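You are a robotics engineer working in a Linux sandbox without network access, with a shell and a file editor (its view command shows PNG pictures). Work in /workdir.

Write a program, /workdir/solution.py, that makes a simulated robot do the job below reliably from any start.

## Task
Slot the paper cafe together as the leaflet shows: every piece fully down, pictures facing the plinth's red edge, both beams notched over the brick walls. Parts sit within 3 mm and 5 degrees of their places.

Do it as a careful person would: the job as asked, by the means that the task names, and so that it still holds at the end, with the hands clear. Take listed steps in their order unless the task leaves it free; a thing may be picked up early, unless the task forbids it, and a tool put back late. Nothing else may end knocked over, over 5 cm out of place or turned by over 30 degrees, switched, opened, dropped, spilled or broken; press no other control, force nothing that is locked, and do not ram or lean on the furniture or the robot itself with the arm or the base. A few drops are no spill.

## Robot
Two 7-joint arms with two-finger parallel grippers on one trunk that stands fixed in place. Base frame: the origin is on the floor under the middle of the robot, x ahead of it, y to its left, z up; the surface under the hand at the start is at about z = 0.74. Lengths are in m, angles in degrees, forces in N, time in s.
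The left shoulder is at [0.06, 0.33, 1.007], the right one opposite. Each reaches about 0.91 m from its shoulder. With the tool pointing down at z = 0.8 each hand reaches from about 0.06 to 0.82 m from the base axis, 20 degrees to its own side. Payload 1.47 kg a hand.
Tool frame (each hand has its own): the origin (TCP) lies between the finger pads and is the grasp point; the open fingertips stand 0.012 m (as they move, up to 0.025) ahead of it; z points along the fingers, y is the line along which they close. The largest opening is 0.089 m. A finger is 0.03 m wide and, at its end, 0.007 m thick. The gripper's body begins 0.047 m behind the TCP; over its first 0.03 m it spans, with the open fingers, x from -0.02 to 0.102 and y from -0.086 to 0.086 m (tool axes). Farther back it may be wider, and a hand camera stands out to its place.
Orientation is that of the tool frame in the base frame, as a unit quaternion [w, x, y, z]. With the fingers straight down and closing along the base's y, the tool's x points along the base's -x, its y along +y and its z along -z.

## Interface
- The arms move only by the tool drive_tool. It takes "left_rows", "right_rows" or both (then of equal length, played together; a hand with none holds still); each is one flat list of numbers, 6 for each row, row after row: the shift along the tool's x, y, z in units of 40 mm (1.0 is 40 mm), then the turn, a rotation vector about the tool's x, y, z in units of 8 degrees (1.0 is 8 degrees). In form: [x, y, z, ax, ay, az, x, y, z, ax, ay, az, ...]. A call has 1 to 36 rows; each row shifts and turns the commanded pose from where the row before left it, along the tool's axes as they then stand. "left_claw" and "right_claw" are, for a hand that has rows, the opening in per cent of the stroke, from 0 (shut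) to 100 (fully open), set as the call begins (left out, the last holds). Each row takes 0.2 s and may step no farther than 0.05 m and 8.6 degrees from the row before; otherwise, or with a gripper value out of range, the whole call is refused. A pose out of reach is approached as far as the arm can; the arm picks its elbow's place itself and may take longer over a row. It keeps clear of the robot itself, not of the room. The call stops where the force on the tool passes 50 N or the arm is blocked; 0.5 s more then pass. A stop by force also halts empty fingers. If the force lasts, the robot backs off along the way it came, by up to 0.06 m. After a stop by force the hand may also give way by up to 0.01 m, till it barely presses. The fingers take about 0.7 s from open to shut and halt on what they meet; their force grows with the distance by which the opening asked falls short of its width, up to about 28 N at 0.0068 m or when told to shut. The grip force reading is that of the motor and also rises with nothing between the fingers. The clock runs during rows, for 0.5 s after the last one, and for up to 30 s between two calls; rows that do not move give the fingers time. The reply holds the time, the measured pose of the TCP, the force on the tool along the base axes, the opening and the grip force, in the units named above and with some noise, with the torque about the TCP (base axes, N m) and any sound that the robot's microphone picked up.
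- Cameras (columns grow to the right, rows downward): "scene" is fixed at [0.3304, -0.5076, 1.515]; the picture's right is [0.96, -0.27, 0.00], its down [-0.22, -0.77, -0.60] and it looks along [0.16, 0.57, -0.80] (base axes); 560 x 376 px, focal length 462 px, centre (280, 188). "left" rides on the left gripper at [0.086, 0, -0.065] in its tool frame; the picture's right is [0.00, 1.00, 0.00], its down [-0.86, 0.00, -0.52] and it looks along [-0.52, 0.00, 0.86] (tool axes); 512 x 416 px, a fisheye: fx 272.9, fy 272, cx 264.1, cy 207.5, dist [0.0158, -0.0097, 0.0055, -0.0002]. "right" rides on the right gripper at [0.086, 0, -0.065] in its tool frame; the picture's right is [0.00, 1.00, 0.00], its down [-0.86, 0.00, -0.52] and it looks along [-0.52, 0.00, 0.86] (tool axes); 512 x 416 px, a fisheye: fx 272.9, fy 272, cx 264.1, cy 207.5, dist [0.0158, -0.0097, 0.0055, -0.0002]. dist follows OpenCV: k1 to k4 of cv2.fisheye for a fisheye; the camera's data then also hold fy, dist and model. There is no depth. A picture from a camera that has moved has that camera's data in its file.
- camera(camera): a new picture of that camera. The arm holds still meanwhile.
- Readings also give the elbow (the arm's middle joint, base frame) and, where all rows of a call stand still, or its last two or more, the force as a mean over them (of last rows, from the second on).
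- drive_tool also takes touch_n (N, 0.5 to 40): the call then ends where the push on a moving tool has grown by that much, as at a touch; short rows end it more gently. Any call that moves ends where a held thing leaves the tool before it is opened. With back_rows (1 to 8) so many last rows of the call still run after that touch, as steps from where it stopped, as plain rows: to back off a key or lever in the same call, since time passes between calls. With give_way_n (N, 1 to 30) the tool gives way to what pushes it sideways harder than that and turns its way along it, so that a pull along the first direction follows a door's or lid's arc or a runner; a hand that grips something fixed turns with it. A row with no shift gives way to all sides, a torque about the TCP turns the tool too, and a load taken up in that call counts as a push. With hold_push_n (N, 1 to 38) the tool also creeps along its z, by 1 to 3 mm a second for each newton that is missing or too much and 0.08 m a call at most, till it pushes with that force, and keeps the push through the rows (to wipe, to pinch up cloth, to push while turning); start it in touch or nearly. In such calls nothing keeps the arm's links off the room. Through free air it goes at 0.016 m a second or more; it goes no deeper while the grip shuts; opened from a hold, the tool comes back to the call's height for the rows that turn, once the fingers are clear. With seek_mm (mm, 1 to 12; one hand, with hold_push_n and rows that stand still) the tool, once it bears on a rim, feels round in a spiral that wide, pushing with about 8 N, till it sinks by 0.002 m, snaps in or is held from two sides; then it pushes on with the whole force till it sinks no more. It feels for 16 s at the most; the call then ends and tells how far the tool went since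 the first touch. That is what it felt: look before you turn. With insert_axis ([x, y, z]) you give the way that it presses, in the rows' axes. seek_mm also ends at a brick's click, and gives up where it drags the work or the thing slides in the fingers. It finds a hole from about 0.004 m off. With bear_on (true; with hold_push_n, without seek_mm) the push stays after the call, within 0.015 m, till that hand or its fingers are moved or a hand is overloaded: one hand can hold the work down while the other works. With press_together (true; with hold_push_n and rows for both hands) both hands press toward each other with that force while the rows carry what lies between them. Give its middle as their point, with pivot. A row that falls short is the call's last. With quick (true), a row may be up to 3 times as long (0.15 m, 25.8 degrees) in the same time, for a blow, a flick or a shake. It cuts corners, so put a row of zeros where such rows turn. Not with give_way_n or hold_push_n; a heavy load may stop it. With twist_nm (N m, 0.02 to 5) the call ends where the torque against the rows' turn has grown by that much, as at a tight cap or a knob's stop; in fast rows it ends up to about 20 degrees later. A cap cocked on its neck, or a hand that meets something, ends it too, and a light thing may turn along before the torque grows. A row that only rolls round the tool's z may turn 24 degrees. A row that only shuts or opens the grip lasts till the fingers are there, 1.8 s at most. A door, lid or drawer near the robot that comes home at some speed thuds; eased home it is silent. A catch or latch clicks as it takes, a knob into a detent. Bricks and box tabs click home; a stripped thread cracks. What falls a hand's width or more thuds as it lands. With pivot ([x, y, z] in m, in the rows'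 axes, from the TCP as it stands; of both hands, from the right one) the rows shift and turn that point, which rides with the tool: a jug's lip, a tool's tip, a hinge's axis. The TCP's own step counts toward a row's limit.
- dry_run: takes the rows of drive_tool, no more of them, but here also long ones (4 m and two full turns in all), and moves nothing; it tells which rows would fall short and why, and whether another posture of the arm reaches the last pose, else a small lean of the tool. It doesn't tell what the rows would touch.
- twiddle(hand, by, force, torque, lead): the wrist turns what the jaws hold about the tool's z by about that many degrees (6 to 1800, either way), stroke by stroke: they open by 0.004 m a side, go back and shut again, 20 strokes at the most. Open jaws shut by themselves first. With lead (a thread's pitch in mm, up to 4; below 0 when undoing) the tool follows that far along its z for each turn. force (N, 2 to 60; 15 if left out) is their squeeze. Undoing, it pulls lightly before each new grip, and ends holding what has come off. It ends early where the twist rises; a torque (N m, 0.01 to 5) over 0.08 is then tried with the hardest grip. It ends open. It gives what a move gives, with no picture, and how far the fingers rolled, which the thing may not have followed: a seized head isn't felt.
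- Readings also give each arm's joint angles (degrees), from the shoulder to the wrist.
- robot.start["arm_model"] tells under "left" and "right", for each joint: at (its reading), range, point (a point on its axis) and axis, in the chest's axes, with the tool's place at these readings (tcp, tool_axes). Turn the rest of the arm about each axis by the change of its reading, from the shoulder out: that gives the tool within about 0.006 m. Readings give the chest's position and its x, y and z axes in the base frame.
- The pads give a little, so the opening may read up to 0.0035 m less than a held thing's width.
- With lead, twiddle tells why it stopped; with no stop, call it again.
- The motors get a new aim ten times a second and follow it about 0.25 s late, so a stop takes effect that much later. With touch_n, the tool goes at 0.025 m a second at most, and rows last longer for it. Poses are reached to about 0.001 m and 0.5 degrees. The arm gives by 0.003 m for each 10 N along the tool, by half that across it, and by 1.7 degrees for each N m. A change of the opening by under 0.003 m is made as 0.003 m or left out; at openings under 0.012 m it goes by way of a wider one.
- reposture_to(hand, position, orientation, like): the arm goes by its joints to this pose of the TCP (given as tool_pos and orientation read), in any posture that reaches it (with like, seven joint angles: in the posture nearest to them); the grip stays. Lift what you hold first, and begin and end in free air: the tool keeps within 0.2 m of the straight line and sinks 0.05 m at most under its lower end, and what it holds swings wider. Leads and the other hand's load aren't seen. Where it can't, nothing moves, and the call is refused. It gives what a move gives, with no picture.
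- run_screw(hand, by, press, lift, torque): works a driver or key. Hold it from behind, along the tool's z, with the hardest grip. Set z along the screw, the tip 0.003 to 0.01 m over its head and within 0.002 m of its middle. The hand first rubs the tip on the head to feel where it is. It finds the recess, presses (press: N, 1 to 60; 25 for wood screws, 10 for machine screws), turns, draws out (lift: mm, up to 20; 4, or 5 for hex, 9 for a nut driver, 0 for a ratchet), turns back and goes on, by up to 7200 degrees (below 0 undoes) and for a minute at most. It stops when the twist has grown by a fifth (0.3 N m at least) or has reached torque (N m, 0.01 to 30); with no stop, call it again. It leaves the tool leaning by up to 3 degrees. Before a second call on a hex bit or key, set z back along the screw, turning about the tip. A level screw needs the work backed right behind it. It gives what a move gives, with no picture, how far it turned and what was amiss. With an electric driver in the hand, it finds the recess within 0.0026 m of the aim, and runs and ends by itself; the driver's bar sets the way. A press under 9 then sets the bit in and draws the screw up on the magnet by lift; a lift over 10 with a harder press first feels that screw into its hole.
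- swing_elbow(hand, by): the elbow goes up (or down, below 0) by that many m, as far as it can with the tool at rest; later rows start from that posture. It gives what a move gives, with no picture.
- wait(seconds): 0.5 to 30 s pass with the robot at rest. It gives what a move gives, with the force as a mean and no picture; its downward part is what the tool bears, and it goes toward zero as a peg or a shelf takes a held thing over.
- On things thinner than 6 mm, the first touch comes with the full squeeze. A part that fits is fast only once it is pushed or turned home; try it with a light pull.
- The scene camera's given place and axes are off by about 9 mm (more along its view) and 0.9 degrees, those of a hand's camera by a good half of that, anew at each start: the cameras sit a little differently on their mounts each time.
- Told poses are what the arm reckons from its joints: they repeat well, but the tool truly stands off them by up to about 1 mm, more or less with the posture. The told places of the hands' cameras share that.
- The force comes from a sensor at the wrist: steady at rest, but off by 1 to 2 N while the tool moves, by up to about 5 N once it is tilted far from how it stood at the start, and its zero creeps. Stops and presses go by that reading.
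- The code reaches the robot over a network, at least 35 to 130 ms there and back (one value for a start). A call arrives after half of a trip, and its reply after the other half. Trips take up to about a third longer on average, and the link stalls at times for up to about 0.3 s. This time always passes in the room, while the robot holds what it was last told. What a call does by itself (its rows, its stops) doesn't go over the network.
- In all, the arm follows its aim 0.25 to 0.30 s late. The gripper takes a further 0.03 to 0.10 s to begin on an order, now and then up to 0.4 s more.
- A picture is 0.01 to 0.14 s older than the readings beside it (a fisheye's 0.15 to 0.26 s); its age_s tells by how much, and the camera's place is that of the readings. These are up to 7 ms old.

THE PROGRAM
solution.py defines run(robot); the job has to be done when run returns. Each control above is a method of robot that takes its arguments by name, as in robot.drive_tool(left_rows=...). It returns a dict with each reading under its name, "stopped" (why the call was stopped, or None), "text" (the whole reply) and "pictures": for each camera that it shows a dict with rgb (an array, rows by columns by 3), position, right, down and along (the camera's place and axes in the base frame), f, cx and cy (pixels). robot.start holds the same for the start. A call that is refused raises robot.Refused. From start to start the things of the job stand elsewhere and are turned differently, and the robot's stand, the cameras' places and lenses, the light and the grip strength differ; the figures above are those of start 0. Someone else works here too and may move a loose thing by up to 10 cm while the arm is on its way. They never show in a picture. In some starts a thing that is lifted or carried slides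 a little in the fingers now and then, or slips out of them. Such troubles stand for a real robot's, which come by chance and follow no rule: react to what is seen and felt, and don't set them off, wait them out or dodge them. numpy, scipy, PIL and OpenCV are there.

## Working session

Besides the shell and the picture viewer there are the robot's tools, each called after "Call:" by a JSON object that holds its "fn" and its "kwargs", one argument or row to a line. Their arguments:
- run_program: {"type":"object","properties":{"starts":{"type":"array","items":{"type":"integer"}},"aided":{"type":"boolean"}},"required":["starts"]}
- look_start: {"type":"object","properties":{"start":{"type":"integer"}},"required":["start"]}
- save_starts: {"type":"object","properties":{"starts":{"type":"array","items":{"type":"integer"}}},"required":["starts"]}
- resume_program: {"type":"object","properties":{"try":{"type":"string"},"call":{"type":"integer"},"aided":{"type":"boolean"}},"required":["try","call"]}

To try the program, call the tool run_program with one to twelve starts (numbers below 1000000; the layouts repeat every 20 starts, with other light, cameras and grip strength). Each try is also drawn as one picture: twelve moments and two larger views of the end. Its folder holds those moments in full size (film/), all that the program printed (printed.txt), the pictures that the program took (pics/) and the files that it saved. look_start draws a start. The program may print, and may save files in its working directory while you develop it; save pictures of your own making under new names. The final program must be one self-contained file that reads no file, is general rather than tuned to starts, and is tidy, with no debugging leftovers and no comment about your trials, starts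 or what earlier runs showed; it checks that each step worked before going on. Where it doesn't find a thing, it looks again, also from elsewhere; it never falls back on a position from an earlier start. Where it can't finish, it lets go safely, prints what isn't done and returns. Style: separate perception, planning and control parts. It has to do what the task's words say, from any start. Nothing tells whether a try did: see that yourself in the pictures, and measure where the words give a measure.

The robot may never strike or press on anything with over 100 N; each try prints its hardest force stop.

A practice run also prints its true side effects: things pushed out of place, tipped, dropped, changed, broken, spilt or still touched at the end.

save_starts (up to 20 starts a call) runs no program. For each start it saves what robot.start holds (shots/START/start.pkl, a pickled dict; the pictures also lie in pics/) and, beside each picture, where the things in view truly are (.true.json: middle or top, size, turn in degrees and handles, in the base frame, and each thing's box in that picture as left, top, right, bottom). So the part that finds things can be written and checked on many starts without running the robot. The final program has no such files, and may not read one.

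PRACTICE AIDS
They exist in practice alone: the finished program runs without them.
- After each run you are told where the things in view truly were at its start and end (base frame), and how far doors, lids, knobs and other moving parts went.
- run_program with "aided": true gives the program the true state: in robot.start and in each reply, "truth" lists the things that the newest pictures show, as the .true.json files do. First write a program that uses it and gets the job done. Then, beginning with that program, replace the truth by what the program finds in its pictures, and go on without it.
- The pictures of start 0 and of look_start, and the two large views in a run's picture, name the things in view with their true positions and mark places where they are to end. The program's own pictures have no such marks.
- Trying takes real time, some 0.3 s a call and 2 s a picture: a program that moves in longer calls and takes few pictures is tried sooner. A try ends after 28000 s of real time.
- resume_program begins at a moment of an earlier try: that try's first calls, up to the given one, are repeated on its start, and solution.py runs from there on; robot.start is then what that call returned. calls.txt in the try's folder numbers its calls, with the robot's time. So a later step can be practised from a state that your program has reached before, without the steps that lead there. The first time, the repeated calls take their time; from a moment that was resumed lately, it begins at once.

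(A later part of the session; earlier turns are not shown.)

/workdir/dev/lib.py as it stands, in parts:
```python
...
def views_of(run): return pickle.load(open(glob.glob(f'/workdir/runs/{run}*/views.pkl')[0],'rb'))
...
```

Call:
{"fn": "run_program", "kwargs": {
  "starts": [28,29,30,31,32,33]
}}

```text
start 28: the program ran to its end; ended at 860 s after 466 calls; force stops 0; side effects: none; picture: runs/029_start28/film.png
truly, at the start (base frame, m): espresso machine cutout middle [0.6, -0.115, 0.787], turned -90.0 degrees; dresser cutout middle [0.6, -0.205, 0.79], turned -90.0 degrees; counter cutout middle [0.6, 0.315, 0.781], turned -90.0 degrees; pot plant cutout middle [0.6, 0.22, 0.783], turned -90.0 degrees; red chair cutout middle [0.525, -0.105, 0.778], turned -90.0 degrees; round table cutout middle [0.525, 0.35, 0.776], turned -90.0 degrees; blue chair cutout middle [0.525, 0.22, 0.778], turned -90.0 degrees; flower box cutout middle [0.525, -0.21, 0.771], turned -90.0 degrees; chalkboard cutout middle [0.525, 0.282, 0.775], turned -90.0 degrees; striped wall cutout middle [0.697, 0.06, 0.807], turned -90.0 degrees; brick wall cutout middle [0.69, 0.282, 0.807], turned -90.0 degrees; brick wall cutout middle [0.69, -0.162, 0.807], turned -90.0 degrees; bunting beam cutout middle [0.46, 0.282, 0.764], turned -90.0 degrees; awning beam cutout middle [0.46, -0.162, 0.77], turned -90.0 degrees; chequered plinth middle [0.57, 0.06, 0.759], turned -90.0 degrees; blue project board middle [0.575, 0.06, 0.751], turned -90.0 degrees
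truly, at the end (base frame, m): espresso machine cutout middle [0.607, 0.096, 0.792], turned -90.0 degrees; dresser cutout middle [0.605, 0.025, 0.795], turned -90.0 degrees; counter cutout middle [0.579, 0.08, 0.785], turned -90.0 degrees; pot plant cutout middle [0.578, 0.007, 0.788], turned -90.0 degrees; red chair cutout middle [0.551, 0.092, 0.783], turned -90.0 degrees; round table cutout middle [0.551, 0.058, 0.78], turned -90.0 degrees; blue chair cutout middle [0.551, 0.023, 0.783], turned -91.0 degrees; flower box cutout middle [0.519, 0.109, 0.776], turned -90.0 degrees; chalkboard cutout middle [0.518, 0.006, 0.78], turned -90.0 degrees; striped wall cutout middle [0.636, 0.059, 0.811], turned -90.0 degrees; brick wall cutout middle [0.57, 0.14, 0.811], turned 180.0 degrees; brick wall cutout middle [0.57, -0.02, 0.811], turned 180.0 degrees; bunting beam cutout middle [0.61, 0.059, 0.86], turned -90.0 degrees; awning beam cutout middle [0.53, 0.06, 0.866], turned -90.0 degrees
_go  right
 834.0 #453      view left plinth [0.5, 0.1, -0.0, 0.2, 0.0, 0.1] misfit 0.09
 834.0 #453      near S([-40.    0.5  80.   71.  -71.  -68.2] gain 0.12 like 0.86 cover 0.40)
 834.0 #453      near S([-40.    0.3  80.3  71.6 -72.4 -66.9] gain 0.12 like 0.87 cover 0.39)
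 834.0 #453      check S([-40.    0.5  80.   71.  -71.  -68.2] gain 0.12 like 0.86 cover 0.40)
 834.0 #453      = awning beam centre [-40.8   0.5  99. ] yaw -90.0 tilt 2.3  TRUE 
 834.0 #453  > inspect 
 842.0 #455    parked right [  17.  -49.  -17.  142.  -13.   85. -144.]
 844.4 #458    view left plinth [-0.8, 0.2, -0.4, 0.1, -0.1, -0.3] misfit 0.03
 847.6 #460    parked left [  -5.  -46.   -3.  143.   -2.   83. -157.]
 852.8 #464    view right plinth [-0.2, 0.0, 0.8, 0.1, 0.1, 0.0] misfit 0.05
 852.8 #464    near S([ -0.9  80.  -12.    0.  127.6 126.9] gain 0.10 like 0.65 cover 0.33)
 852.8 #464    near S([ -0.9  80.  -12.   -0.  127.6 126.9] gain 0.10 like 0.65 cover 0.33)
 852.8 #464    check S([ -0.9  80.  -12.    0.  127.6 126.9] gain 0.10 like 0.65 cover 0.33)
 852.8 #464    = left brick wall centre [-0.9 80.3 44. ] yaw 180.0 tilt 0.3  TRUE 
 852.8 #464    near S([  -1.   -80.   -12.     0.  -127.3 -127.3] gain 0.04 like 0.45 cover 0.21)
 852.8 #464    near S([  -1.6  -80.   -12.    -0.5 -127.1 -127.1] gain 0.04 like 0.45 cover 0.21)
 852.8 #464    check S([  -1.   -80.   -12.     0.  -127.3 -127.3] gain 0.04 like 0.45 cover 0.21)
 852.8 #464    = right brick wall centre [ -1. -80.  44.] yaw -180.0 tilt 0.0  TRUE 
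 852.8 #464    near S([ 40.   -0.1  80.   71.  -71.  -68.2] gain 0.25 like 0.90 cover 0.64)
 852.8 #464    near S([ 40.   -0.1  79.1  69.8 -70.  -68.7] gain 0.26 like 0.90 cover 0.65)
 852.8 #464    check S([ 40.   -0.1  80.   71.  -71.  -68.2] gain 0.25 like 0.90 cover 0.64)
 852.8 #464    = bunting beam centre [39.4 -0.1 93.5] yaw -90.0 tilt 2.4  TRUE 
 852.8 #464    near S([-40.    0.4  80.   70.  -70.  -68.8] gain 0.21 like 0.89 cover 0.60)
 852.8 #464    near S([-40.    0.3  79.7  69.5 -70.2 -68.4] gain 0.21 like 0.89 cover 0.60)
 852.8 #464    check S([-40.    0.4  80.   70.  -70.  -68.8] gain 0.21 like 0.89 cover 0.60)
 852.8 #464    = awning beam centre [-40.3   0.4  99. ] yaw -90.0 tilt 1.0  TRUE 
 852.8 #464  > finish 
 852.8 #464    parked left [  -5.  -46.   -3.  143.   -2.   83. -156.]
 860.0 #466    parked right [  17.  -48.  -17.  142.  -13.   85. -144.]
The cafe is built.
cpu 124.860467675 calls 466 attempts [2, 2, 2, 4, 2, 2, 2, 2, 2, 2, 2, 2, 2, 2]

start 29: the program ran to its end; ended at 801 s after 437 calls; force stops 0; side effects: none; picture: runs/029_start29/film.png
truly, at the start (base frame, m): espresso machine cutout middle [0.5, -0.215, 0.787], turned -90.0 degrees; dresser cutout middle [0.5, -0.305, 0.79], turned -90.0 degrees; counter cutout middle [0.5, 0.215, 0.781], turned -90.0 degrees; pot plant cutout middle [0.5, 0.12, 0.783], turned -90.0 degrees; red chair cutout middle [0.425, -0.205, 0.778], turned -90.0 degrees; round table cutout middle [0.425, 0.25, 0.776], turned -90.0 degrees; blue chair cutout middle [0.425, 0.12, 0.778], turned -90.0 degrees; flower box cutout middle [0.425, -0.31, 0.771], turned -90.0 degrees; chalkboard cutout middle [0.425, 0.182, 0.775], turned -90.0 degrees; striped wall cutout middle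 [0.597, -0.04, 0.807], turned -90.0 degrees; brick wall cutout middle [0.59, 0.182, 0.807], turned -90.0 degrees; brick wall cutout middle [0.59, -0.262, 0.807], turned -90.0 degrees; bunting beam cutout middle [0.36, 0.182, 0.764], turned -90.0 degrees; awning beam cutout middle [0.36, -0.262, 0.77], turned -90.0 degrees; chequered plinth middle [0.47, -0.04, 0.759], turned -90.0 degrees; blue project board middle [0.475, -0.04, 0.751], turned -90.0 degrees
truly, at the end (base frame, m): espresso machine cutout middle [0.508, -0.004, 0.792], turned -90.0 degrees; dresser cutout middle [0.509, -0.074, 0.795], turned -90.0 degrees; counter cutout middle [0.481, -0.021, 0.785], turned -90.0 degrees; pot plant cutout middle [0.481, -0.093, 0.788], turned -90.0 degrees; red chair cutout middle [0.453, -0.008, 0.783], turned -90.0 degrees; round table cutout middle [0.454, -0.042, 0.78], turned -90.0 degrees; blue chair cutout middle [0.454, -0.078, 0.783], turned -90.0 degrees; flower box cutout middle [0.42, 0.01, 0.776], turned -90.0 degrees; chalkboard cutout middle [0.421, -0.094, 0.78], turned -90.0 degrees; striped wall cutout middle [0.534, -0.041, 0.811], turned -90.0 degrees; brick wall cutout middle [0.472, 0.04, 0.811], turned -180.0 degrees; brick wall cutout middle [0.473, -0.12, 0.811], turned -180.0 degrees; bunting beam cutout middle [0.513, -0.041, 0.86], turned -90.0 degrees; awning beam cutout middle [0.433, -0.041, 0.866], turned -90.0 degrees
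 right
 775.9 #424      view left plinth [-0.6, -0.3, 1.2, -0.1, 0.0, -0.2] misfit 0.09
 775.9 #424      near S([-40.   -0.   80.   70.5 -70.5 -68.5] gain 0.16 like 0.92 cover 0.43)
 775.9 #424      near S([-40.   -0.1  79.8  69.9 -70.  -68.7] gain 0.16 like 0.92 cover 0.43)
 775.9 #424      check S([-40.   -0.   80.   70.5 -70.5 -68.5] gain 0.16 like 0.92 cover 0.43)
 775.9 #424      = awning beam centre [-40.6  -0.   99. ] yaw -90.0 tilt 1.7  TRUE 
 775.9 #424  > inspect 
 784.4 #426    parked right [  14.  -48.  -16.  142.  -11.   84. -146.]
 786.5 #429    view left plinth [0.8, 0.3, -0.4, -0.1, -0.0, 0.3] misfit 0.04
 789.7 #431    parked left [  27.  -51.  -23.  142.  -18.   87. -138.]
 794.2 #435    view right plinth [0.1, 0.2, 0.7, -0.1, 0.1, 0.1] misfit 0.03
 794.2 #435    near S([ -0.5  80.  -12.    0.  127.4 127.2] gain 0.06 like 0.55 cover 0.24)
 794.2 #435    near S([ -0.5  80.  -12.    0.  127.4 127.2] gain 0.06 like 0.55 cover 0.24)
 794.2 #435    check S([ -0.5  80.  -12.    0.  127.4 127.2] gain 0.06 like 0.55 cover 0.24)
 794.2 #435    = left brick wall centre [-0.5 80.1 44. ] yaw 180.0 tilt 0.1  TRUE 
 794.2 #435    near S([  -1.   -80.   -12.     0.  -127.1 -127.4] gain 0.06 like 0.48 cover 0.28)
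 794.2 #435    near S([  -0.6  -80.   -13.5   -0.1 -126.7 -127.8] gain 0.06 like 0.48 cover 0.28)
 794.2 #435    check S([  -1.   -80.   -12.     0.  -127.1 -127.4] gain 0.06 like 0.48 cover 0.28)
 794.2 #435    = right brick wall centre [ -1.  -80.1  44. ] yaw -180.0 tilt 0.1  TRUE 
 794.2 #435    near S([ 40.   -0.4  80.   69.9 -69.9 -68.9] gain 0.23 like 0.90 cover 0.56)
 794.2 #435    near S([ 40.   -0.4  80.   69.9 -69.9 -68.9] gain 0.23 like 0.90 cover 0.55)
 794.2 #435    check S([ 40.   -0.4  80.   69.9 -69.9 -68.9] gain 0.23 like 0.90 cover 0.56)
 794.2 #435    = bunting beam centre [39.8 -0.4 93.5] yaw -90.0 tilt 0.8  TRUE 
 794.2 #435    near S([-40.   -0.1  80.   68.9 -68.9 -69.5] gain 0.19 like 0.86 cover 0.58)
 794.2 #435    near S([-40.   -0.1  80.   68.9 -68.9 -69.5] gain 0.19 like 0.86 cover 0.58)
 794.2 #435    check S([-40.   -0.1  80.   68.9 -68.9 -69.5] gain 0.19 like 0.86 cover 0.58)
 794.2 #435    = awning beam centre [-39.8  -0.1  99. ] yaw -90.0 tilt 0.6  TRUE 
 794.2 #435  > finish 
 794.2 #435    parked left [  27.  -51.  -24.  142.  -18.   87. -138.]
 800.5 #437    parked right [  14.  -48.  -16.  142.  -11.   84. -146.]
The cafe is built.
cpu 98.616050513 calls 437 attempts [2, 2, 2, 2, 2, 2, 2, 2, 2, 2, 2, 2, 2, 2]

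start 30: the program ran to its end; ended at 794 s after 435 calls; force stops 0; side effects: none; picture: runs/029_start30/film.png
truly, at the start (base frame, m): espresso machine cutout middle [0.45, -0.165, 0.787], turned -90.0 degrees; dresser cutout middle [0.45, -0.255, 0.79], turned -90.0 degrees; counter cutout middle [0.45, 0.265, 0.781], turned -90.0 degrees; pot plant cutout middle [0.45, 0.17, 0.783], turned -90.0 degrees; red chair cutout middle [0.375, -0.155, 0.778], turned -90.0 degrees; round table cutout middle [0.375, 0.3, 0.776], turned -90.0 degrees; blue chair cutout middle [0.375, 0.17, 0.778], turned -90.0 degrees; flower box cutout middle [0.375, -0.26, 0.771], turned -90.0 degrees; chalkboard cutout middle [0.375, 0.232, 0.775], turned -90.0 degrees; striped wall cutout middle [0.547, 0.01, 0.807], turned -90.0 degrees; brick wall cutout middle [0.54, 0.232, 0.807], turned -90.0 degrees; brick wall cutout middle [0.54, -0.212, 0.807], turned -90.0 degrees; bunting beam cutout middle [0.31, 0.232, 0.764], turned -90.0 degrees; awning beam cutout middle [0.31, -0.212, 0.77], turned -90.0 degrees; chequered plinth middle [0.42, 0.01, 0.759], turned -90.0 degrees; blue project board middle [0.425, 0.01, 0.751], turned -90.0 degrees
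truly, at the end (base frame, m): espresso machine cutout middle [0.457, 0.047, 0.792], turned -90.0 degrees; dresser cutout middle [0.458, -0.023, 0.795], turned -90.0 degrees; counter cutout middle [0.43, 0.03, 0.785], turned -89.0 degrees; pot plant cutout middle [0.431, -0.041, 0.788], turned -90.0 degrees; red chair cutout middle [0.402, 0.043, 0.783], turned -90.0 degrees; round table cutout middle [0.403, 0.009, 0.78], turned -90.0 degrees; blue chair cutout middle [0.403, -0.026, 0.783], turned -90.0 degrees; flower box cutout middle [0.369, 0.06, 0.776], turned -90.0 degrees; chalkboard cutout middle [0.37, -0.044, 0.78], turned -90.0 degrees; striped wall cutout middle [0.488, 0.011, 0.811], turned -90.0 degrees; brick wall cutout middle [0.421, 0.09, 0.811], turned -180.0 degrees; brick wall cutout middle [0.422, -0.07, 0.811], turned -180.0 degrees; bunting beam cutout middle [0.462, 0.01, 0.86], turned -90.0 degrees; awning beam cutout middle [0.382, 0.01, 0.866], turned -90.0 degrees
_go  right
 771.6 #422      view left plinth [0.3, 0.8, 0.4, 0.1, 0.0, 0.3] misfit 0.10
 771.6 #422      near S([-40.    0.1  80.   69.9 -69.9 -68.9] gain 0.14 like 0.90 cover 0.40)
 771.6 #422      near S([-40.    0.1  80.3  70.6 -70.4 -68.6] gain 0.14 like 0.90 cover 0.40)
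 771.6 #422      check S([-40.    0.1  80.   69.9 -69.9 -68.9] gain 0.14 like 0.90 cover 0.40)
 771.6 #422      = awning beam centre [-40.3   0.1  99. ] yaw -90.0 tilt 0.9  TRUE 
 771.6 #422  > inspect 
 775.3 #424    parked right [  11.  -47.  -14.  142.  -10.   84. -147.]
 779.5 #427    view left plinth [-0.4, -0.4, 1.3, 0.2, -0.0, -0.0] misfit 0.04
 782.5 #429    parked left [ -11.  -46.    2.  143.    1.   83. -160.]
 787.5 #433    view right plinth [0.3, 0.8, 0.9, 0.0, 0.0, 0.1] misfit 0.04
 787.5 #433    near S([ -0.5  80.  -12.    0.  127.5 127.1] gain 0.05 like 0.57 cover 0.21)
 787.5 #433    near S([ -0.5  80.  -12.    0.  127.5 127.1] gain 0.05 like 0.57 cover 0.21)
 787.5 #433    check S([ -0.5  80.  -12.    0.  127.5 127.1] gain 0.05 like 0.57 cover 0.21)
 787.5 #433    = left brick wall centre [-0.5 80.2 44. ] yaw 180.0 tilt 0.2  TRUE 
 787.5 #433    near S([  -0.5  -80.   -12.     0.  -127.1 -127.4] gain 0.06 like 0.56 cover 0.27)
 787.5 #433    near S([  -0.8  -80.   -15.2   -0.6 -125.5 -128.5] gain 0.06 like 0.53 cover 0.27)
 787.5 #433    check S([  -0.5  -80.   -12.     0.  -127.1 -127.4] gain 0.06 like 0.56 cover 0.27)
 787.5 #433    = right brick wall centre [ -0.5 -80.1  44. ] yaw -180.0 tilt 0.1  TRUE 
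 787.5 #433    near S([ 40.   -0.4  80.   70.4 -70.4 -68.6] gain 0.27 like 0.91 cover 0.63)
 787.5 #433    near S([ 40.1  -0.3  79.3  69.7 -69.4 -69.3] gain 0.27 like 0.91 cover 0.65)
 787.5 #433    check S([ 40.   -0.4  80.   70.4 -70.4 -68.6] gain 0.27 like 0.91 cover 0.63)
 787.5 #433    = bunting beam centre [39.7 -0.4 93.5] yaw -90.0 tilt 1.5  TRUE 
 787.5 #433    near S([-40.    0.3  80.   69.8 -69.8 -68.9] gain 0.18 like 0.89 cover 0.55)
 787.5 #433    near S([-40.    0.4  79.5  69.8 -69.3 -69.5] gain 0.19 like 0.89 cover 0.55)
 787.5 #433    check S([-40.    0.3  80.   69.8 -69.8 -68.9] gain 0.18 like 0.89 cover 0.55)
 787.5 #433    = awning beam centre [-40.2   0.3  99. ] yaw -90.0 tilt 0.7  TRUE 
 787.5 #433  > finish 
 787.5 #433    parked left [ -11.  -46.    2.  143.    1.   83. -160.]
 794.0 #435    parked right [  11.  -47.  -14.  142.  -10.   84. -148.]
The cafe is built.
cpu 99.170784381 calls 435 attempts [2, 2, 2, 2, 2, 2, 2, 2, 2, 2, 2, 2, 2, 2]

start 31: the program ran to its end; ended at 788 s after 436 calls; force stops 0; side effects: none; picture: runs/029_start31/film.png
truly, at the start (base frame, m): espresso machine cutout middle [0.5, -0.265, 0.787], turned -90.0 degrees; dresser cutout middle [0.5, -0.355, 0.79], turned -90.0 degrees; counter cutout middle [0.5, 0.165, 0.781], turned -90.0 degrees; pot plant cutout middle [0.5, 0.07, 0.783], turned -90.0 degrees; red chair cutout middle [0.425, -0.255, 0.778], turned -90.0 degrees; round table cutout middle [0.425, 0.2, 0.776], turned -90.0 degrees; blue chair cutout middle [0.425, 0.07, 0.778], turned -90.0 degrees; flower box cutout middle [0.425, -0.36, 0.771], turned -90.0 degrees; chalkboard cutout middle [0.425, 0.132, 0.775], turned -90.0 degrees; striped wall cutout middle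 [0.597, -0.09, 0.807], turned -90.0 degrees; brick wall cutout middle [0.59, 0.132, 0.807], turned -90.0 degrees; brick wall cutout middle [0.59, -0.312, 0.807], turned -90.0 degrees; bunting beam cutout middle [0.36, 0.132, 0.764], turned -90.0 degrees; awning beam cutout middle [0.36, -0.312, 0.77], turned -90.0 degrees; chequered plinth middle [0.47, -0.09, 0.759], turned -90.0 degrees; blue project board middle [0.475, -0.09, 0.751], turned -90.0 degrees
truly, at the end (base frame, m): espresso machine cutout middle [0.51, -0.055, 0.792], turned -90.0 degrees; dresser cutout middle [0.509, -0.124, 0.795], turned -90.0 degrees; counter cutout middle [0.483, -0.071, 0.785], turned -90.0 degrees; pot plant cutout middle [0.482, -0.142, 0.788], turned -91.0 degrees; red chair cutout middle [0.455, -0.058, 0.783], turned -90.0 degrees; round table cutout middle [0.455, -0.092, 0.78], turned -90.0 degrees; blue chair cutout middle [0.454, -0.127, 0.783], turned -91.0 degrees; flower box cutout middle [0.422, -0.04, 0.776], turned -90.0 degrees; chalkboard cutout middle [0.421, -0.144, 0.78], turned -90.0 degrees; striped wall cutout middle [0.54, -0.09, 0.811], turned -90.0 degrees; brick wall cutout middle [0.474, -0.011, 0.811], turned 180.0 degrees; brick wall cutout middle [0.473, -0.17, 0.811], turned 180.0 degrees; bunting beam cutout middle [0.514, -0.091, 0.86], turned -90.0 degrees; awning beam cutout middle [0.434, -0.09, 0.866], turned -90.0 degrees; chequered plinth middle [0.474, -0.09, 0.759], turned -90.0 degrees; blue project board middle [0.478, -0.09, 0.751], turned -90.0 degrees
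t_go  right
 762.9 #423      view left plinth [0.8, 0.8, 0.0, -0.1, -0.2, -0.0] misfit 0.11
 762.9 #423      near S([-40.   -0.2  80.   69.8 -69.8 -69. ] gain 0.17 like 0.92 cover 0.42)
 762.9 #423      near S([-40.   -0.2  79.8  69.4 -69.3 -69.3] gain 0.17 like 0.91 cover 0.42)
 762.9 #423      check S([-40.   -0.2  80.   69.8 -69.8 -69. ] gain 0.17 like 0.92 cover 0.42)
 762.9 #423      = awning beam centre [-40.2  -0.2  99. ] yaw -90.0 tilt 0.6  TRUE 
 762.9 #423  > inspect 
 770.3 #425    parked right [  10.  -47.  -13.  143.  -10.   84. -148.]
 774.0 #428    view left plinth [-1.0, -0.4, -0.5, 0.1, -0.0, 0.1] misfit 0.04
 777.8 #430    parked left [ -10.  -45.    0.  143.    0.   83. -159.]
 782.0 #434    view right plinth [0.3, 1.4, 0.2, 0.0, -0.0, -0.0] misfit 0.03
 782.0 #434    near S([ -0.9  80.  -12.    0.  127.4 127.1] gain 0.05 like 0.55 cover 0.22)
 782.0 #434    near S([ -0.9  80.  -11.9  -0.  127.4 127.1] gain 0.05 like 0.55 cover 0.22)
 782.0 #434    check S([ -0.9  80.  -12.    0.  127.4 127.1] gain 0.05 like 0.55 cover 0.22)
 782.0 #434    = left brick wall centre [-0.9 80.1 44. ] yaw 180.0 tilt 0.1  TRUE 
 782.0 #434    near S([  -0.2  -80.   -12.     0.  -127.1 -127.5] gain 0.05 like 0.50 cover 0.25)
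 782.0 #434    near S([  0.6 -80.  -12.4  -0.7 126.6 127.3] gain 0.05 like 0.50 cover 0.25)
 782.0 #434    check S([  -0.2  -80.   -12.     0.  -127.1 -127.5] gain 0.05 like 0.50 cover 0.25)
 782.0 #434    = right brick wall centre [ -0.2 -80.2  44. ] yaw -180.0 tilt 0.2  TRUE 
 782.0 #434    near S([ 40.   -0.3  80.   70.  -70.  -68.8] gain 0.24 like 0.90 cover 0.62)
 782.0 #434    near S([ 40.   -0.4  79.4  69.1 -69.1 -69.4] gain 0.24 like 0.89 cover 0.64)
 782.0 #434    check S([ 40.   -0.3  80.   70.  -70.  -68.8] gain 0.24 like 0.90 cover 0.62)
 782.0 #434    = bunting beam centre [39.8 -0.3 93.5] yaw -90.0 tilt 0.9  TRUE 
 782.0 #434    near S([-40.   -0.   80.   69.8 -69.8 -68.9] gain 0.13 like 0.87 cover 0.44)
 782.0 #434    near S([-40.   -0.   80.1  69.9 -69.9 -68.9] gain 0.13 like 0.87 cover 0.44)
 782.0 #434    check S([-40.   -0.   80.   69.8 -69.8 -68.9] gain 0.13 like 0.87 cover 0.44)
 782.0 #434    = awning beam centre [-40.2  -0.   99. ] yaw -90.0 tilt 0.7  TRUE 
 782.0 #434  > finish 
 782.0 #434    parked left [  -9.  -46.    0.  143.    0.   83. -159.]
 788.0 #436    parked right [  10.  -47.  -13.  142.   -9.   84. -148.]
The cafe is built.
cpu 97.939082085 calls 436 attempts [2, 2, 2, 2, 2, 2, 2, 2, 2, 2, 2, 2, 2, 2]

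start 32: the program ran to its end; ended at 902 s after 461 calls; force stops 0; side effects: none; picture: runs/029_start32/film.png
truly, at the start (base frame, m): espresso machine cutout middle [0.6, -0.265, 0.787], turned -90.0 degrees; dresser cutout middle [0.6, -0.355, 0.79], turned -90.0 degrees; counter cutout middle [0.6, 0.165, 0.781], turned -90.0 degrees; pot plant cutout middle [0.6, 0.07, 0.783], turned -90.0 degrees; red chair cutout middle [0.525, -0.255, 0.778], turned -90.0 degrees; round table cutout middle [0.525, 0.2, 0.776], turned -90.0 degrees; blue chair cutout middle [0.525, 0.07, 0.778], turned -90.0 degrees; flower box cutout middle [0.525, -0.36, 0.771], turned -90.0 degrees; chalkboard cutout middle [0.525, 0.132, 0.775], turned -90.0 degrees; striped wall cutout middle [0.697, -0.09, 0.807], turned -90.0 degrees; brick wall cutout middle [0.69, 0.132, 0.807], turned -90.0 degrees; brick wall cutout middle [0.69, -0.312, 0.807], turned -90.0 degrees; bunting beam cutout middle [0.46, 0.132, 0.764], turned -90.0 degrees; awning beam cutout middle [0.46, -0.312, 0.77], turned -90.0 degrees; chequered plinth middle [0.57, -0.09, 0.759], turned -90.0 degrees; blue project board middle [0.575, -0.09, 0.751], turned -90.0 degrees
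truly, at the end (base frame, m): espresso machine cutout middle [0.607, -0.054, 0.792], turned -90.0 degrees; dresser cutout middle [0.607, -0.124, 0.795], turned -90.0 degrees; counter cutout middle [0.58, -0.07, 0.785], turned -90.0 degrees; pot plant cutout middle [0.58, -0.141, 0.788], turned -90.0 degrees; red chair cutout middle [0.552, -0.057, 0.783], turned -91.0 degrees; round table cutout middle [0.552, -0.092, 0.78], turned -90.0 degrees; blue chair cutout middle [0.552, -0.126, 0.783], turned -90.0 degrees; flower box cutout middle [0.519, -0.039, 0.776], turned -90.0 degrees; chalkboard cutout middle [0.519, -0.144, 0.78], turned -90.0 degrees; striped wall cutout middle [0.637, -0.089, 0.811], turned -90.0 degrees; brick wall cutout middle [0.572, -0.01, 0.811], turned 0.0 degrees; brick wall cutout middle [0.57, -0.17, 0.811], turned 180.0 degrees; bunting beam cutout middle [0.611, -0.09, 0.86], turned -91.0 degrees; awning beam cutout middle [0.531, -0.089, 0.866], turned -91.0 degrees
iew left plinth [-0.4, -0.1, 0.3, -0.1, -0.1, 0.0] misfit 0.10
 870.2 #446      near S([-40.    0.2  80.   69.9 -69.9 -68.9] gain 0.14 like 0.91 cover 0.36)
 870.2 #446      near S([-40.    0.3  79.9  69.8 -69.3 -69.4] gain 0.14 like 0.91 cover 0.36)
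 870.2 #446      check S([-40.    0.2  80.   69.9 -69.9 -68.9] gain 0.14 like 0.91 cover 0.36)
 870.2 #446      = awning beam centre [-40.3   0.2  99. ] yaw -90.0 tilt 0.8  TRUE 
 870.2 #446  > inspect 
 879.8 #449    > unfold right
 884.6 #450    parked right [  14.  -48.  -16.  142.  -12.   84. -145.]
 886.8 #453    view left plinth [0.2, 0.2, -0.5, -0.2, -0.3, 0.2] misfit 0.04
 890.3 #455    parked left [  -8.  -46.   -1.  143.   -1.   83. -158.]
 895.1 #459    view right plinth [-0.5, 0.4, -0.1, -0.2, 0.0, 0.0] misfit 0.05
 895.1 #459    near S([  0.   80.  -12.   89.9   0.    0. ] gain 0.09 like 0.70 cover 0.27)
 895.1 #459    near S([  0.   80.  -12.   89.9   0.    0. ] gain 0.09 like 0.70 cover 0.27)
 895.1 #459    check S([  0.   80.  -12.   89.9   0.    0. ] gain 0.09 like 0.70 cover 0.27)
 895.1 #459    = left brick wall centre [ 0.  80.1 44. ] yaw 0.0 tilt 0.1  TRUE 
 895.1 #459    near S([  -0.6  -80.   -12.     0.  -127.3 -127.3] gain 0.05 like 0.51 cover 0.26)
 895.1 #459    near S([ -1.9 -80.  -11.4  -0.1 127.5 127. ] gain 0.05 like 0.48 cover 0.27)
 895.1 #459    check S([  -0.6  -80.   -12.     0.  -127.3 -127.3] gain 0.05 like 0.51 cover 0.26)
 895.1 #459    = right brick wall centre [ -0.6 -80.   44. ] yaw -180.0 tilt 0.0  TRUE 
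 895.1 #459    near S([ 40.   -0.1  80.   70.2 -70.2 -68.7] gain 0.27 like 0.90 cover 0.66)
 895.1 #459    near S([ 40.   -0.   79.5  69.9 -69.5 -69.3] gain 0.27 like 0.91 cover 0.66)
 895.1 #459    check S([ 40.   -0.1  80.   70.2 -70.2 -68.7] gain 0.27 like 0.90 cover 0.66)
 895.1 #459    = bunting beam centre [39.7 -0.1 93.5] yaw -90.0 tilt 1.2  TRUE 
 895.1 #459    near S([-40.    0.3  80.   69.  -69.  -69.5] gain 0.17 like 0.87 cover 0.54)
 895.1 #459    near S([-40.    0.5  80.7  70.1 -68.8 -70.1] gain 0.18 like 0.88 cover 0.53)
 895.1 #459    check S([-40.    0.3  80.   69.  -69.  -69.5] gain 0.17 like 0.87 cover 0.54)
 895.1 #459    = awning beam centre [-39.9   0.3  99. ] yaw -90.0 tilt 0.4  TRUE 
 895.1 #459  > finish 
 895.1 #459    parked left [  -8.  -46.   -1.  143.   -1.   83. -158.]
 901.6 #461    parked right [  16.  -49.  -16.  143.  -12.   85. -144.]
The cafe is built.
cpu 130.268626548 calls 461 attempts [2, 2, 2, 2, 2, 2, 2, 2, 2, 2, 2, 3, 3, 2]

start 33: the program ran to its end; ended at 830 s after 465 calls; force stops 0; side effects: none; picture: runs/029_start33/film.png
truly, at the start (base frame, m): espresso machine cutout middle [0.5, -0.215, 0.787], turned -90.0 degrees; dresser cutout middle [0.5, -0.305, 0.79], turned -90.0 degrees; counter cutout middle [0.5, 0.215, 0.781], turned -90.0 degrees; pot plant cutout middle [0.5, 0.12, 0.783], turned -90.0 degrees; red chair cutout middle [0.425, -0.205, 0.778], turned -90.0 degrees; round table cutout middle [0.425, 0.25, 0.776], turned -90.0 degrees; blue chair cutout middle [0.425, 0.12, 0.778], turned -90.0 degrees; flower box cutout middle [0.425, -0.31, 0.771], turned -90.0 degrees; chalkboard cutout middle [0.425, 0.182, 0.775], turned -90.0 degrees; striped wall cutout middle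 [0.597, -0.04, 0.807], turned -90.0 degrees; brick wall cutout middle [0.59, 0.182, 0.807], turned -90.0 degrees; brick wall cutout middle [0.59, -0.262, 0.807], turned -90.0 degrees; bunting beam cutout middle [0.36, 0.182, 0.764], turned -90.0 degrees; awning beam cutout middle [0.36, -0.262, 0.77], turned -90.0 degrees; chequered plinth middle [0.47, -0.04, 0.759], turned -90.0 degrees; blue project board middle [0.475, -0.04, 0.751], turned -90.0 degrees
truly, at the end (base frame, m): espresso machine cutout middle [0.509, -0.003, 0.792], turned -90.0 degrees; dresser cutout middle [0.508, -0.073, 0.795], turned -90.0 degrees; counter cutout middle [0.481, -0.019, 0.785], turned -90.0 degrees; pot plant cutout middle [0.481, -0.091, 0.788], turned -90.0 degrees; red chair cutout middle [0.453, -0.006, 0.783], turned -90.0 degrees; round table cutout middle [0.453, -0.041, 0.78], turned -90.0 degrees; blue chair cutout middle [0.453, -0.075, 0.783], turned -90.0 degrees; flower box cutout middle [0.42, 0.011, 0.776], turned -90.0 degrees; chalkboard cutout middle [0.42, -0.093, 0.78], turned -90.0 degrees; striped wall cutout middle [0.539, -0.039, 0.811], turned -90.0 degrees; brick wall cutout middle [0.473, 0.041, 0.811], turned 180.0 degrees; brick wall cutout middle [0.472, -0.119, 0.811], turned -180.0 degrees; bunting beam cutout middle [0.512, -0.039, 0.86], turned -90.0 degrees; awning beam cutout middle [0.433, -0.039, 0.866], turned -90.0 degrees
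ht
 808.5 #452      view left plinth [-0.3, -0.1, -0.5, 0.2, 0.1, -0.1] misfit 0.10
 808.5 #452      near S([-40.    0.1  80.   69.6 -69.6 -69.1] gain 0.13 like 0.92 cover 0.34)
 808.5 #452      near S([-40.    0.1  80.   69.8 -69.5 -69.3] gain 0.13 like 0.92 cover 0.34)
 808.5 #452      check S([-40.    0.1  80.   69.6 -69.6 -69.1] gain 0.13 like 0.92 cover 0.34)
 808.5 #452      = awning beam centre [-40.2   0.1  99. ] yaw -90.0 tilt 0.5  TRUE 
 808.5 #452  > inspect 
 813.2 #454    parked right [  -1.  -46.   -6.  143.   -4.   83. -154.]
 815.5 #457    view left plinth [-0.1, -0.1, -0.6, -0.1, -0.1, -0.1] misfit 0.04
 818.6 #459    parked left [  43.  -58.  -32.  141.  -27.   92. -127.]
 823.3 #463    view right plinth [-0.1, 0.6, 0.5, 0.2, 0.2, 0.1] misfit 0.05
 823.3 #463    near S([ -0.5  80.  -12.    0.  127.6 127. ] gain 0.06 like 0.63 cover 0.21)
 823.3 #463    near S([ -0.5  80.  -12.    0.  127.6 127. ] gain 0.06 like 0.63 cover 0.21)
 823.3 #463    check S([ -0.5  80.  -12.    0.  127.6 127. ] gain 0.06 like 0.63 cover 0.21)
 823.3 #463    = left brick wall centre [-0.5 80.3 44. ] yaw 180.0 tilt 0.3  TRUE 
 823.3 #463    near S([  -0.4  -80.   -12.     0.  -126.9 -127.6] gain 0.06 like 0.55 cover 0.27)
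 823.3 #463    near S([  -0.5  -80.   -15.    -0.7 -125.2 -128.7] gain 0.06 like 0.50 cover 0.27)
 823.3 #463    check S([  -0.4  -80.   -12.     0.  -126.9 -127.6] gain 0.06 like 0.55 cover 0.27)
 823.3 #463    = right brick wall centre [ -0.4 -80.3  44. ] yaw -180.0 tilt 0.3  TRUE 
 823.3 #463    near S([ 40.    0.2  80.   70.5 -70.5 -68.5] gain 0.25 like 0.91 cover 0.62)
 823.3 #463    near S([ 40.    0.3  79.7  70.2 -69.9 -69. ] gain 0.25 like 0.91 cover 0.62)
 823.3 #463    check S([ 40.    0.2  80.   70.5 -70.5 -68.5] gain 0.25 like 0.91 cover 0.62)
 823.3 #463    = bunting beam centre [39.6  0.2 93.5] yaw -90.0 tilt 1.6  TRUE 
 823.3 #463    near S([-40.    0.   80.   69.7 -69.7 -69. ] gain 0.16 like 0.83 cover 0.49)
 823.3 #463    near S([-40.    0.2  80.8  69.7 -68.5 -70.3] gain 0.16 like 0.85 cover 0.53)
 823.3 #463    check S([-40.    0.   80.   69.7 -69.7 -69. ] gain 0.16 like 0.83 cover 0.49)
 823.3 #463    = awning beam centre [-40.2   0.   99. ] yaw -90.0 tilt 0.6  TRUE 
 823.3 #463  > finish 
 823.3 #463    parked left [  43.  -58.  -32.  141.  -27.   92. -127.]
 829.6 #465    parked right [  -1.  -46.   -6.  143.   -4.   83. -154.]
The cafe is built.
cpu 105.580766082 calls 465 attempts [2, 2, 2, 2, 2, 2, 2, 2, 2, 2, 2, 2, 2, 2]
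```

```bash
cd /workdir; for s in 28 29 30 31 32 33; do echo "== $s"; grep -n "^[a-z].*: \|SHORT\|!!\|> relocate\|> rise\|dry:" runs/029_start$s/printed.txt | cut -c1-170 | grep -v "dry:" ; grep -c "dry:" runs/029_start$s/printed.txt; done
```

```text
== 28
143:counter: it slipped out of the fingers
0
== 29
0
== 30
0
== 31
0
== 32
7:   9.0 #4        SHORT left [ 1.1  2.1  2.1  0.  -0.  -0.1] goal [-70.   90.  130.  -13.9 159.4   2.5] [  31.   10.    9.  122.  -28.   38. -109.] t: 9.0 left_tool_pos:
321: 538.6 #294      SHORT left [ 1.4 -1.2 -3.   0.1  0.3 -0.1] goal [ -88.3   76.2  186.7 -103.5  118.6  -50.6] [-10.  -3.  47. 137. -34.   9. -29.] t: 538.6 left_tool_p
465:bunting beam: it is not in its seat
529: 827.1 #424      SHORT left [ 1.8  0.8  2.5 -0.1  0.3 -0.3] goal [  8.3  18.  141.   -1.2 171.1 -34.4] [  66.   35.  -42.   93.   51.   52. -175.] t: 827.1 left_tool_
0
== 33
62: 101.7 #85       > relocate  left
0
```

```bash
cd /workdir/dev; cat lib.py | head -60; cat > g1.py <<'E'
from lib import *
for s in (28,29,31,33):
    V=views_of(f'029_start{s}')
    k0=None; out=[]
    for d in V:
        a=d['arms'][d['arm']=='right']
        k=a['kit']
        out.append((d['call'],d['arm'][0],d['sought'],k[0,3],k[1,3]))
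    x0,y0=out[0][3:]
    print(s,' '.join(f"{c}{a}:{(n or '-')[:3]}:{x-x0:.1f}" for c,a,n,x,y in out))
E
python g1.py
```

```text
import glob, pickle, time, sys
src=''.join(open(f).read() for f in sorted(glob.glob('/workdir/src/[1-9]_*.py')))
open('/workdir/dev/whole.py','w').write(src)
sys.path.insert(0,'/workdir/dev')
from whole import *
np.set_printoptions(precision=2, suppress=True, linewidth=200)
def mm(T): T=T.copy(); T[:3,3]*=1000; return T
def tool_of(r,arm):
    w,x,y,z=r[arm+'_orientation']; return frame(np.multiply(r[arm+'_tool_pos'],1000),Rotation.from_quat([x,y,z,w]).as_rotvec(degrees=True))
KEY={'espresso':'espresso machine','dresser':'dresser','plant':'pot plant','counter':'counter','bluechair':'blue chair','table':'round table','redchair':'red chair','flowers':'flower box','chalkboard':'chalkboard','striped':'striped wall','brickL':'left brick wall','brickR':'right brick wall','bunting':'bunting beam','awning':'awning beam'}
RAILAT={'espresso':(30,-175),'dresser':(30,-265),'counter':(30,255),'plant':(30,160),'bluechair':(-45,160),'table':(-45,290),'chalkboard':(-45,222),'redchair':(-45,-165),'flowers':(-45,-270),'striped':(127,0),'brickL':(120,222),'brickR':(120,-222),'bunting':(-110,222),'awning':(-110,-222)}
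def outline(img,view,art,pose,col=(0,255,0),k=1):
    cs,_=cv2.findContours(art.mask,cv2.RETR_EXTERNAL,cv2.CHAIN_APPROX_NONE)
    c=cs[0][::4,0]/art.SCALE-(art.width/2,0)
    z=1.5*np.sign((inv(pose)@view.pose)[2,3])
    uv=view.pixels(carry(inv(view.pose)@pose,vector(c[:,0],c[:,1],z)))
    cv2.polylines(img,[np.int32((uv+.5)*k*8)],True,col,1,cv2.LINE_AA,3)
def load_view(d):
    pic=dict(rgb=d['rgb'],f=d['focal'][0],fy=d['focal'][1],cx=d['centre'][0],cy=d['centre'][1],model='fisheye',dist=list(d['dist'][:4][::-1]),right=[1,0,0],down=[0,1,0],along=[0,0,1],position=[0,0,0])
    v=View(pic); v.pose=d['pose']; return v
def hands_of(d):
    return [s for a in d['arms'] for s in moved(a['pose'],hand_solids(a['gap']),1.5)]
def scene_of(d):
    sc=Scene()
    for p in sc.pieces: p.pose=d['pieces'][p.name]
    return sc
def named(sc,name): return next((p for p in sc.pieces if p.name==name),None)
def expected_view(d):
    v=load_view(d); sc=scene_of(d); v.hands=hands_of(d); v.expect(sc.drawn(named(sc,d['sought']))); return v,sc
def panel(v):
    nov=cv2.cvtColor(np.uint8(v.novelty*255),cv2.COLOR_GRAY2RGB); nov[v.depth==0]=(255,0,0)
    return np.uint8(v.rgb),nov
def save(name,rows):
    cv2.imwrite('/workdir/view/'+name+'.png',np.vstack([np.hstack(r) for r in rows])[:,:,::-1])
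def views_of(run): return pickle.load(open(glob.glob(f'/workdir/runs/{run}*/views.pkl')[0],'rb'))
def true_rail(p):
    key={v:k for k,v in KEY.items()}[p.name]; x,y=RAILAT[key]; return shift(x,y,BOARD_TOP)@STANDING
def unwarp(v,art,pose,k=4,pad=4):
    xs=np.arange(-art.width/2-pad,art.width/2+pad,1/k); ys=np.arange(art.height+pad,-pad,-1/k)
    z=1.5*np.sign((inv(pose)@v.pose)[2,3])
    P=vector(*np.meshgrid(xs,ys),z); uv=v.pixels(carry(inv(v.pose)@pose,P))
    return np.uint8(lookup(v.rgb,uv))
def drawing(art,k=4,pad=4):
    xs=np.arange(-art.width/2-pad,art.width/2+pad,1/k); ys=np.arange(art.height+pad,-pad,-1/k)
    uv=vector(*np.meshgrid((xs+art.width/2)*art.SCALE,ys*art.SCALE))
    return lookup(art.picture*art.mask[...,None],uv)
def fit_h(rows):
    W=max(sum(i.shape[1] for i in r) for r in rows); out=[]
    for r in rows:
        H=max(i.shape[0] for i in r); row=np.hstack([np.pad(i,((0,H-i.shape[0]),(0,0),(0,0))) for i in r]); out.append([np.pad(row,((0,0),(0,W-row.shape[1]),(0,0)))])
    return out
class Stub:
    def __init__(s,a,side,sc):
        s.side=side; s.name='left' if side>0 else 'right'; s.kit=a['kit']; s.mount=a['mount']; s.pose=a['pose']; s.gap=a['gap']; s.grip=a['grip']; s.held=named(sc,a['held']); s.chest=shift(z=1007); s.width=s.gap
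    shoulder,home,columns,load=Arm.shoulder,Arm.home,Arm.columns,Arm.load
def stubs(d):
    sc=scene_of(d); sc.unsurveyed=[]; L,R=Stub(d['arms'][0],1,sc),Stub(d['arms'][1],-1,sc); L.other,R.other=R,L
    return sc,Planner(sc),L,R
28 57r:-:0.0 60r:-:0.1 66l:-:0.3 69l:-:0.4 74r:esp:0.1 82r:-:0.7 85l:esp:1.4 93l:esp:0.5 98r:dre:0.8 106r:-:0.9 109l:dre:0.2 113l:dre:0.5 119l:pot:0.4 128l:-:2.0 132r:pot:2.1 138r:pot:2.4 143l:cou:1.1 153l:cou:1.3 156l:cou:1.6 159l:cou:1.9 162l:cou:2.7 165l:cou:3.0 168l:cou:1.3 171l:cou:1.3 179l:-:2.1 182r:cou:2.4 186r:cou:2.5 191l:blu:1.8 199l:-:2.1 202r:blu:2.3 208r:blu:2.5 213l:rou:1.7 221l:-:2.2 224r:rou:2.3 227r:rou:2.0 233r:rou:2.4 239r:red:2.0 248r:-:1.9 252l:red:1.3 258l:red:1.6 263r:flo:1.8 271r:-:1.6 274l:flo:0.8 277l:flo:0.8 284l:flo:0.8 287l:flo:2.2 292l:cha:2.2 301l:-:1.1 305r:cha:0.9 309r:cha:0.6 314l:str:0.3 323l:-:0.6 326r:str:1.2 330r:str:0.8 336l:-:0.3 342r:-:1.0 347l:lef:0.3 356l:-:1.1 359r:lef:1.5 363r:lef:1.1 368r:rig:1.1 376r:-:0.9 380l:rig:0.5 386l:rig:0.4 390l:rig:0.4 396l:bun:0.4 406r:rig:0.9 409r:lef:0.6 414l:-:0.8 417r:bun:0.8 421r:bun:0.1 426r:awn:0.9 436l:rig:1.0 439l:lef:0.7 444r:-:0.4 447l:awn:0.8 453l:awn:1.3 458l:-:0.5 464r:-:0.2
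29 56r:-:0.0 59r:-:-0.4 65l:-:0.7 68l:-:-0.0 74r:esp:-0.4 82r:-:1.2 85l:esp:1.2 91l:esp:2.0 96r:dre:1.2 104r:-:0.9 107l:dre:1.5 113l:dre:1.0 118l:pot:1.2 127l:-:1.5 131r:pot:0.6 135r:pot:0.5 140l:cou:1.5 148l:-:1.6 151r:cou:0.9 157r:cou:1.1 164l:blu:1.2 173l:-:2.0 176r:blu:1.1 180r:blu:0.8 185l:rou:1.0 193l:-:2.0 196r:rou:0.7 202r:rou:1.2 207r:red:1.2 216r:-:1.6 220l:red:2.4 226l:red:2.1 231r:flo:1.6 240r:-:2.0 243l:flo:0.8 249l:flo:1.5 254l:cha:1.7 263l:-:3.0 267r:cha:1.7 272r:cha:1.8 278r:str:2.0 286r:-:2.4 290l:str:2.2 296l:str:2.2 302l:-:2.4 308r:-:1.6 313l:lef:2.5 321l:-:3.7 324r:lef:2.1 328r:lef:2.3 333r:rig:2.3 341r:-:1.6 346l:rig:3.2 350l:rig:3.2 354l:rig:2.8 359l:bun:2.8 370r:rig:1.6 373r:lef:3.0 379l:-:3.8 382r:bun:3.2 388r:bun:1.7 393r:awn:2.3 404l:rig:3.6 407l:rig:3.0 410l:lef:3.5 415r:-:2.6 418l:awn:3.5 424l:awn:2.9 429l:-:3.7 435r:-:2.7
31 56r:-:0.0 59r:-:-0.3 65l:-:-0.2 68l:-:0.1 75r:esp:-0.7 84r:-:-0.3 87l:esp:0.6 93l:esp:-0.2 98r:dre:-0.8 108r:-:-0.2 111l:dre:-0.2 116l:dre:0.4 121l:pot:0.2 130l:-:0.2 134r:pot:-0.2 138r:pot:-0.3 143l:cou:0.2 151l:-:-0.3 154r:cou:-0.1 158r:cou:-0.0 163l:blu:-0.3 171l:-:0.0 174r:blu:-0.0 178r:blu:-0.1 183l:rou:0.0 191l:-:0.9 194r:rou:0.6 198r:rou:0.7 203r:red:1.2 212r:-:1.9 216l:red:2.5 220l:red:3.2 225r:flo:1.8 234r:-:2.5 237l:flo:3.1 246l:flo:2.3 251l:cha:2.3 260l:-:2.9 264r:cha:3.1 267r:cha:3.1 273r:cha:3.5 279r:str:2.8 287r:-:2.8 291l:str:3.6 297l:str:4.2 302l:-:3.3 308r:-:2.9 313l:lef:3.3 322l:-:3.4 325r:lef:3.3 329r:lef:3.5 334r:rig:3.5 342r:-:3.7 346l:rig:3.2 352l:rig:3.2 356l:rig:3.2 361l:bun:3.2 372r:rig:3.7 375r:lef:3.3 380l:-:3.0 383r:bun:3.3 389r:bun:3.8 396r:awn:3.8 406l:rig:4.0 410l:lef:4.0 416r:-:3.3 419l:awn:3.3 423l:awn:4.1 428l:-:3.0 434r:-:3.4
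33 56r:-:0.0 59r:-:0.1 65l:-:-1.5 68l:-:0.5 74r:esp:0.7 82r:-:0.8 85l:esp:0.5 95l:esp:-0.4 100r:dre:0.5 108r:-:1.5 111l:dre:0.8 115l:dre:0.7 120l:pot:0.4 129l:-:1.8 133r:pot:1.7 139r:pot:1.9 144l:cou:0.5 152l:-:1.2 155r:cou:1.8 163r:cou:1.3 169l:blu:1.6 179l:-:1.3 182r:blu:2.0 186r:blu:1.8 191l:rou:0.2 199l:-:1.9 202r:rou:1.8 205r:rou:1.8 211r:rou:1.8 216r:red:1.7 226r:-:1.7 230l:red:1.6 236l:red:1.9 241r:flo:1.7 249r:-:1.7 252l:flo:0.3 255l:flo:-0.2 258l:flo:0.9 262l:flo:0.6 267l:cha:0.4 277l:-:1.4 281r:cha:1.3 284r:cha:2.1 285r:cha:2.0 288r:cha:1.7 291r:cha:1.3 297r:cha:1.4 303r:str:1.9 311r:-:2.2 315l:str:1.4 323l:str:0.2 329l:-:0.3 335r:-:2.0 340l:lef:0.3 349l:-:1.8 353r:lef:1.9 359r:lef:2.2 364r:rig:2.2 372r:-:2.3 376l:rig:0.6 382l:rig:0.6 386l:rig:0.6 391l:bun:0.6 402r:rig:1.9 405r:lef:2.8 411l:-:2.1 414r:bun:3.2 420r:bun:3.1 425r:awn:3.1 435l:rig:1.8 439l:lef:1.8 445r:-:2.7 448l:awn:1.9 452l:awn:1.6 457l:-:1.5 463r:-:2.6
```

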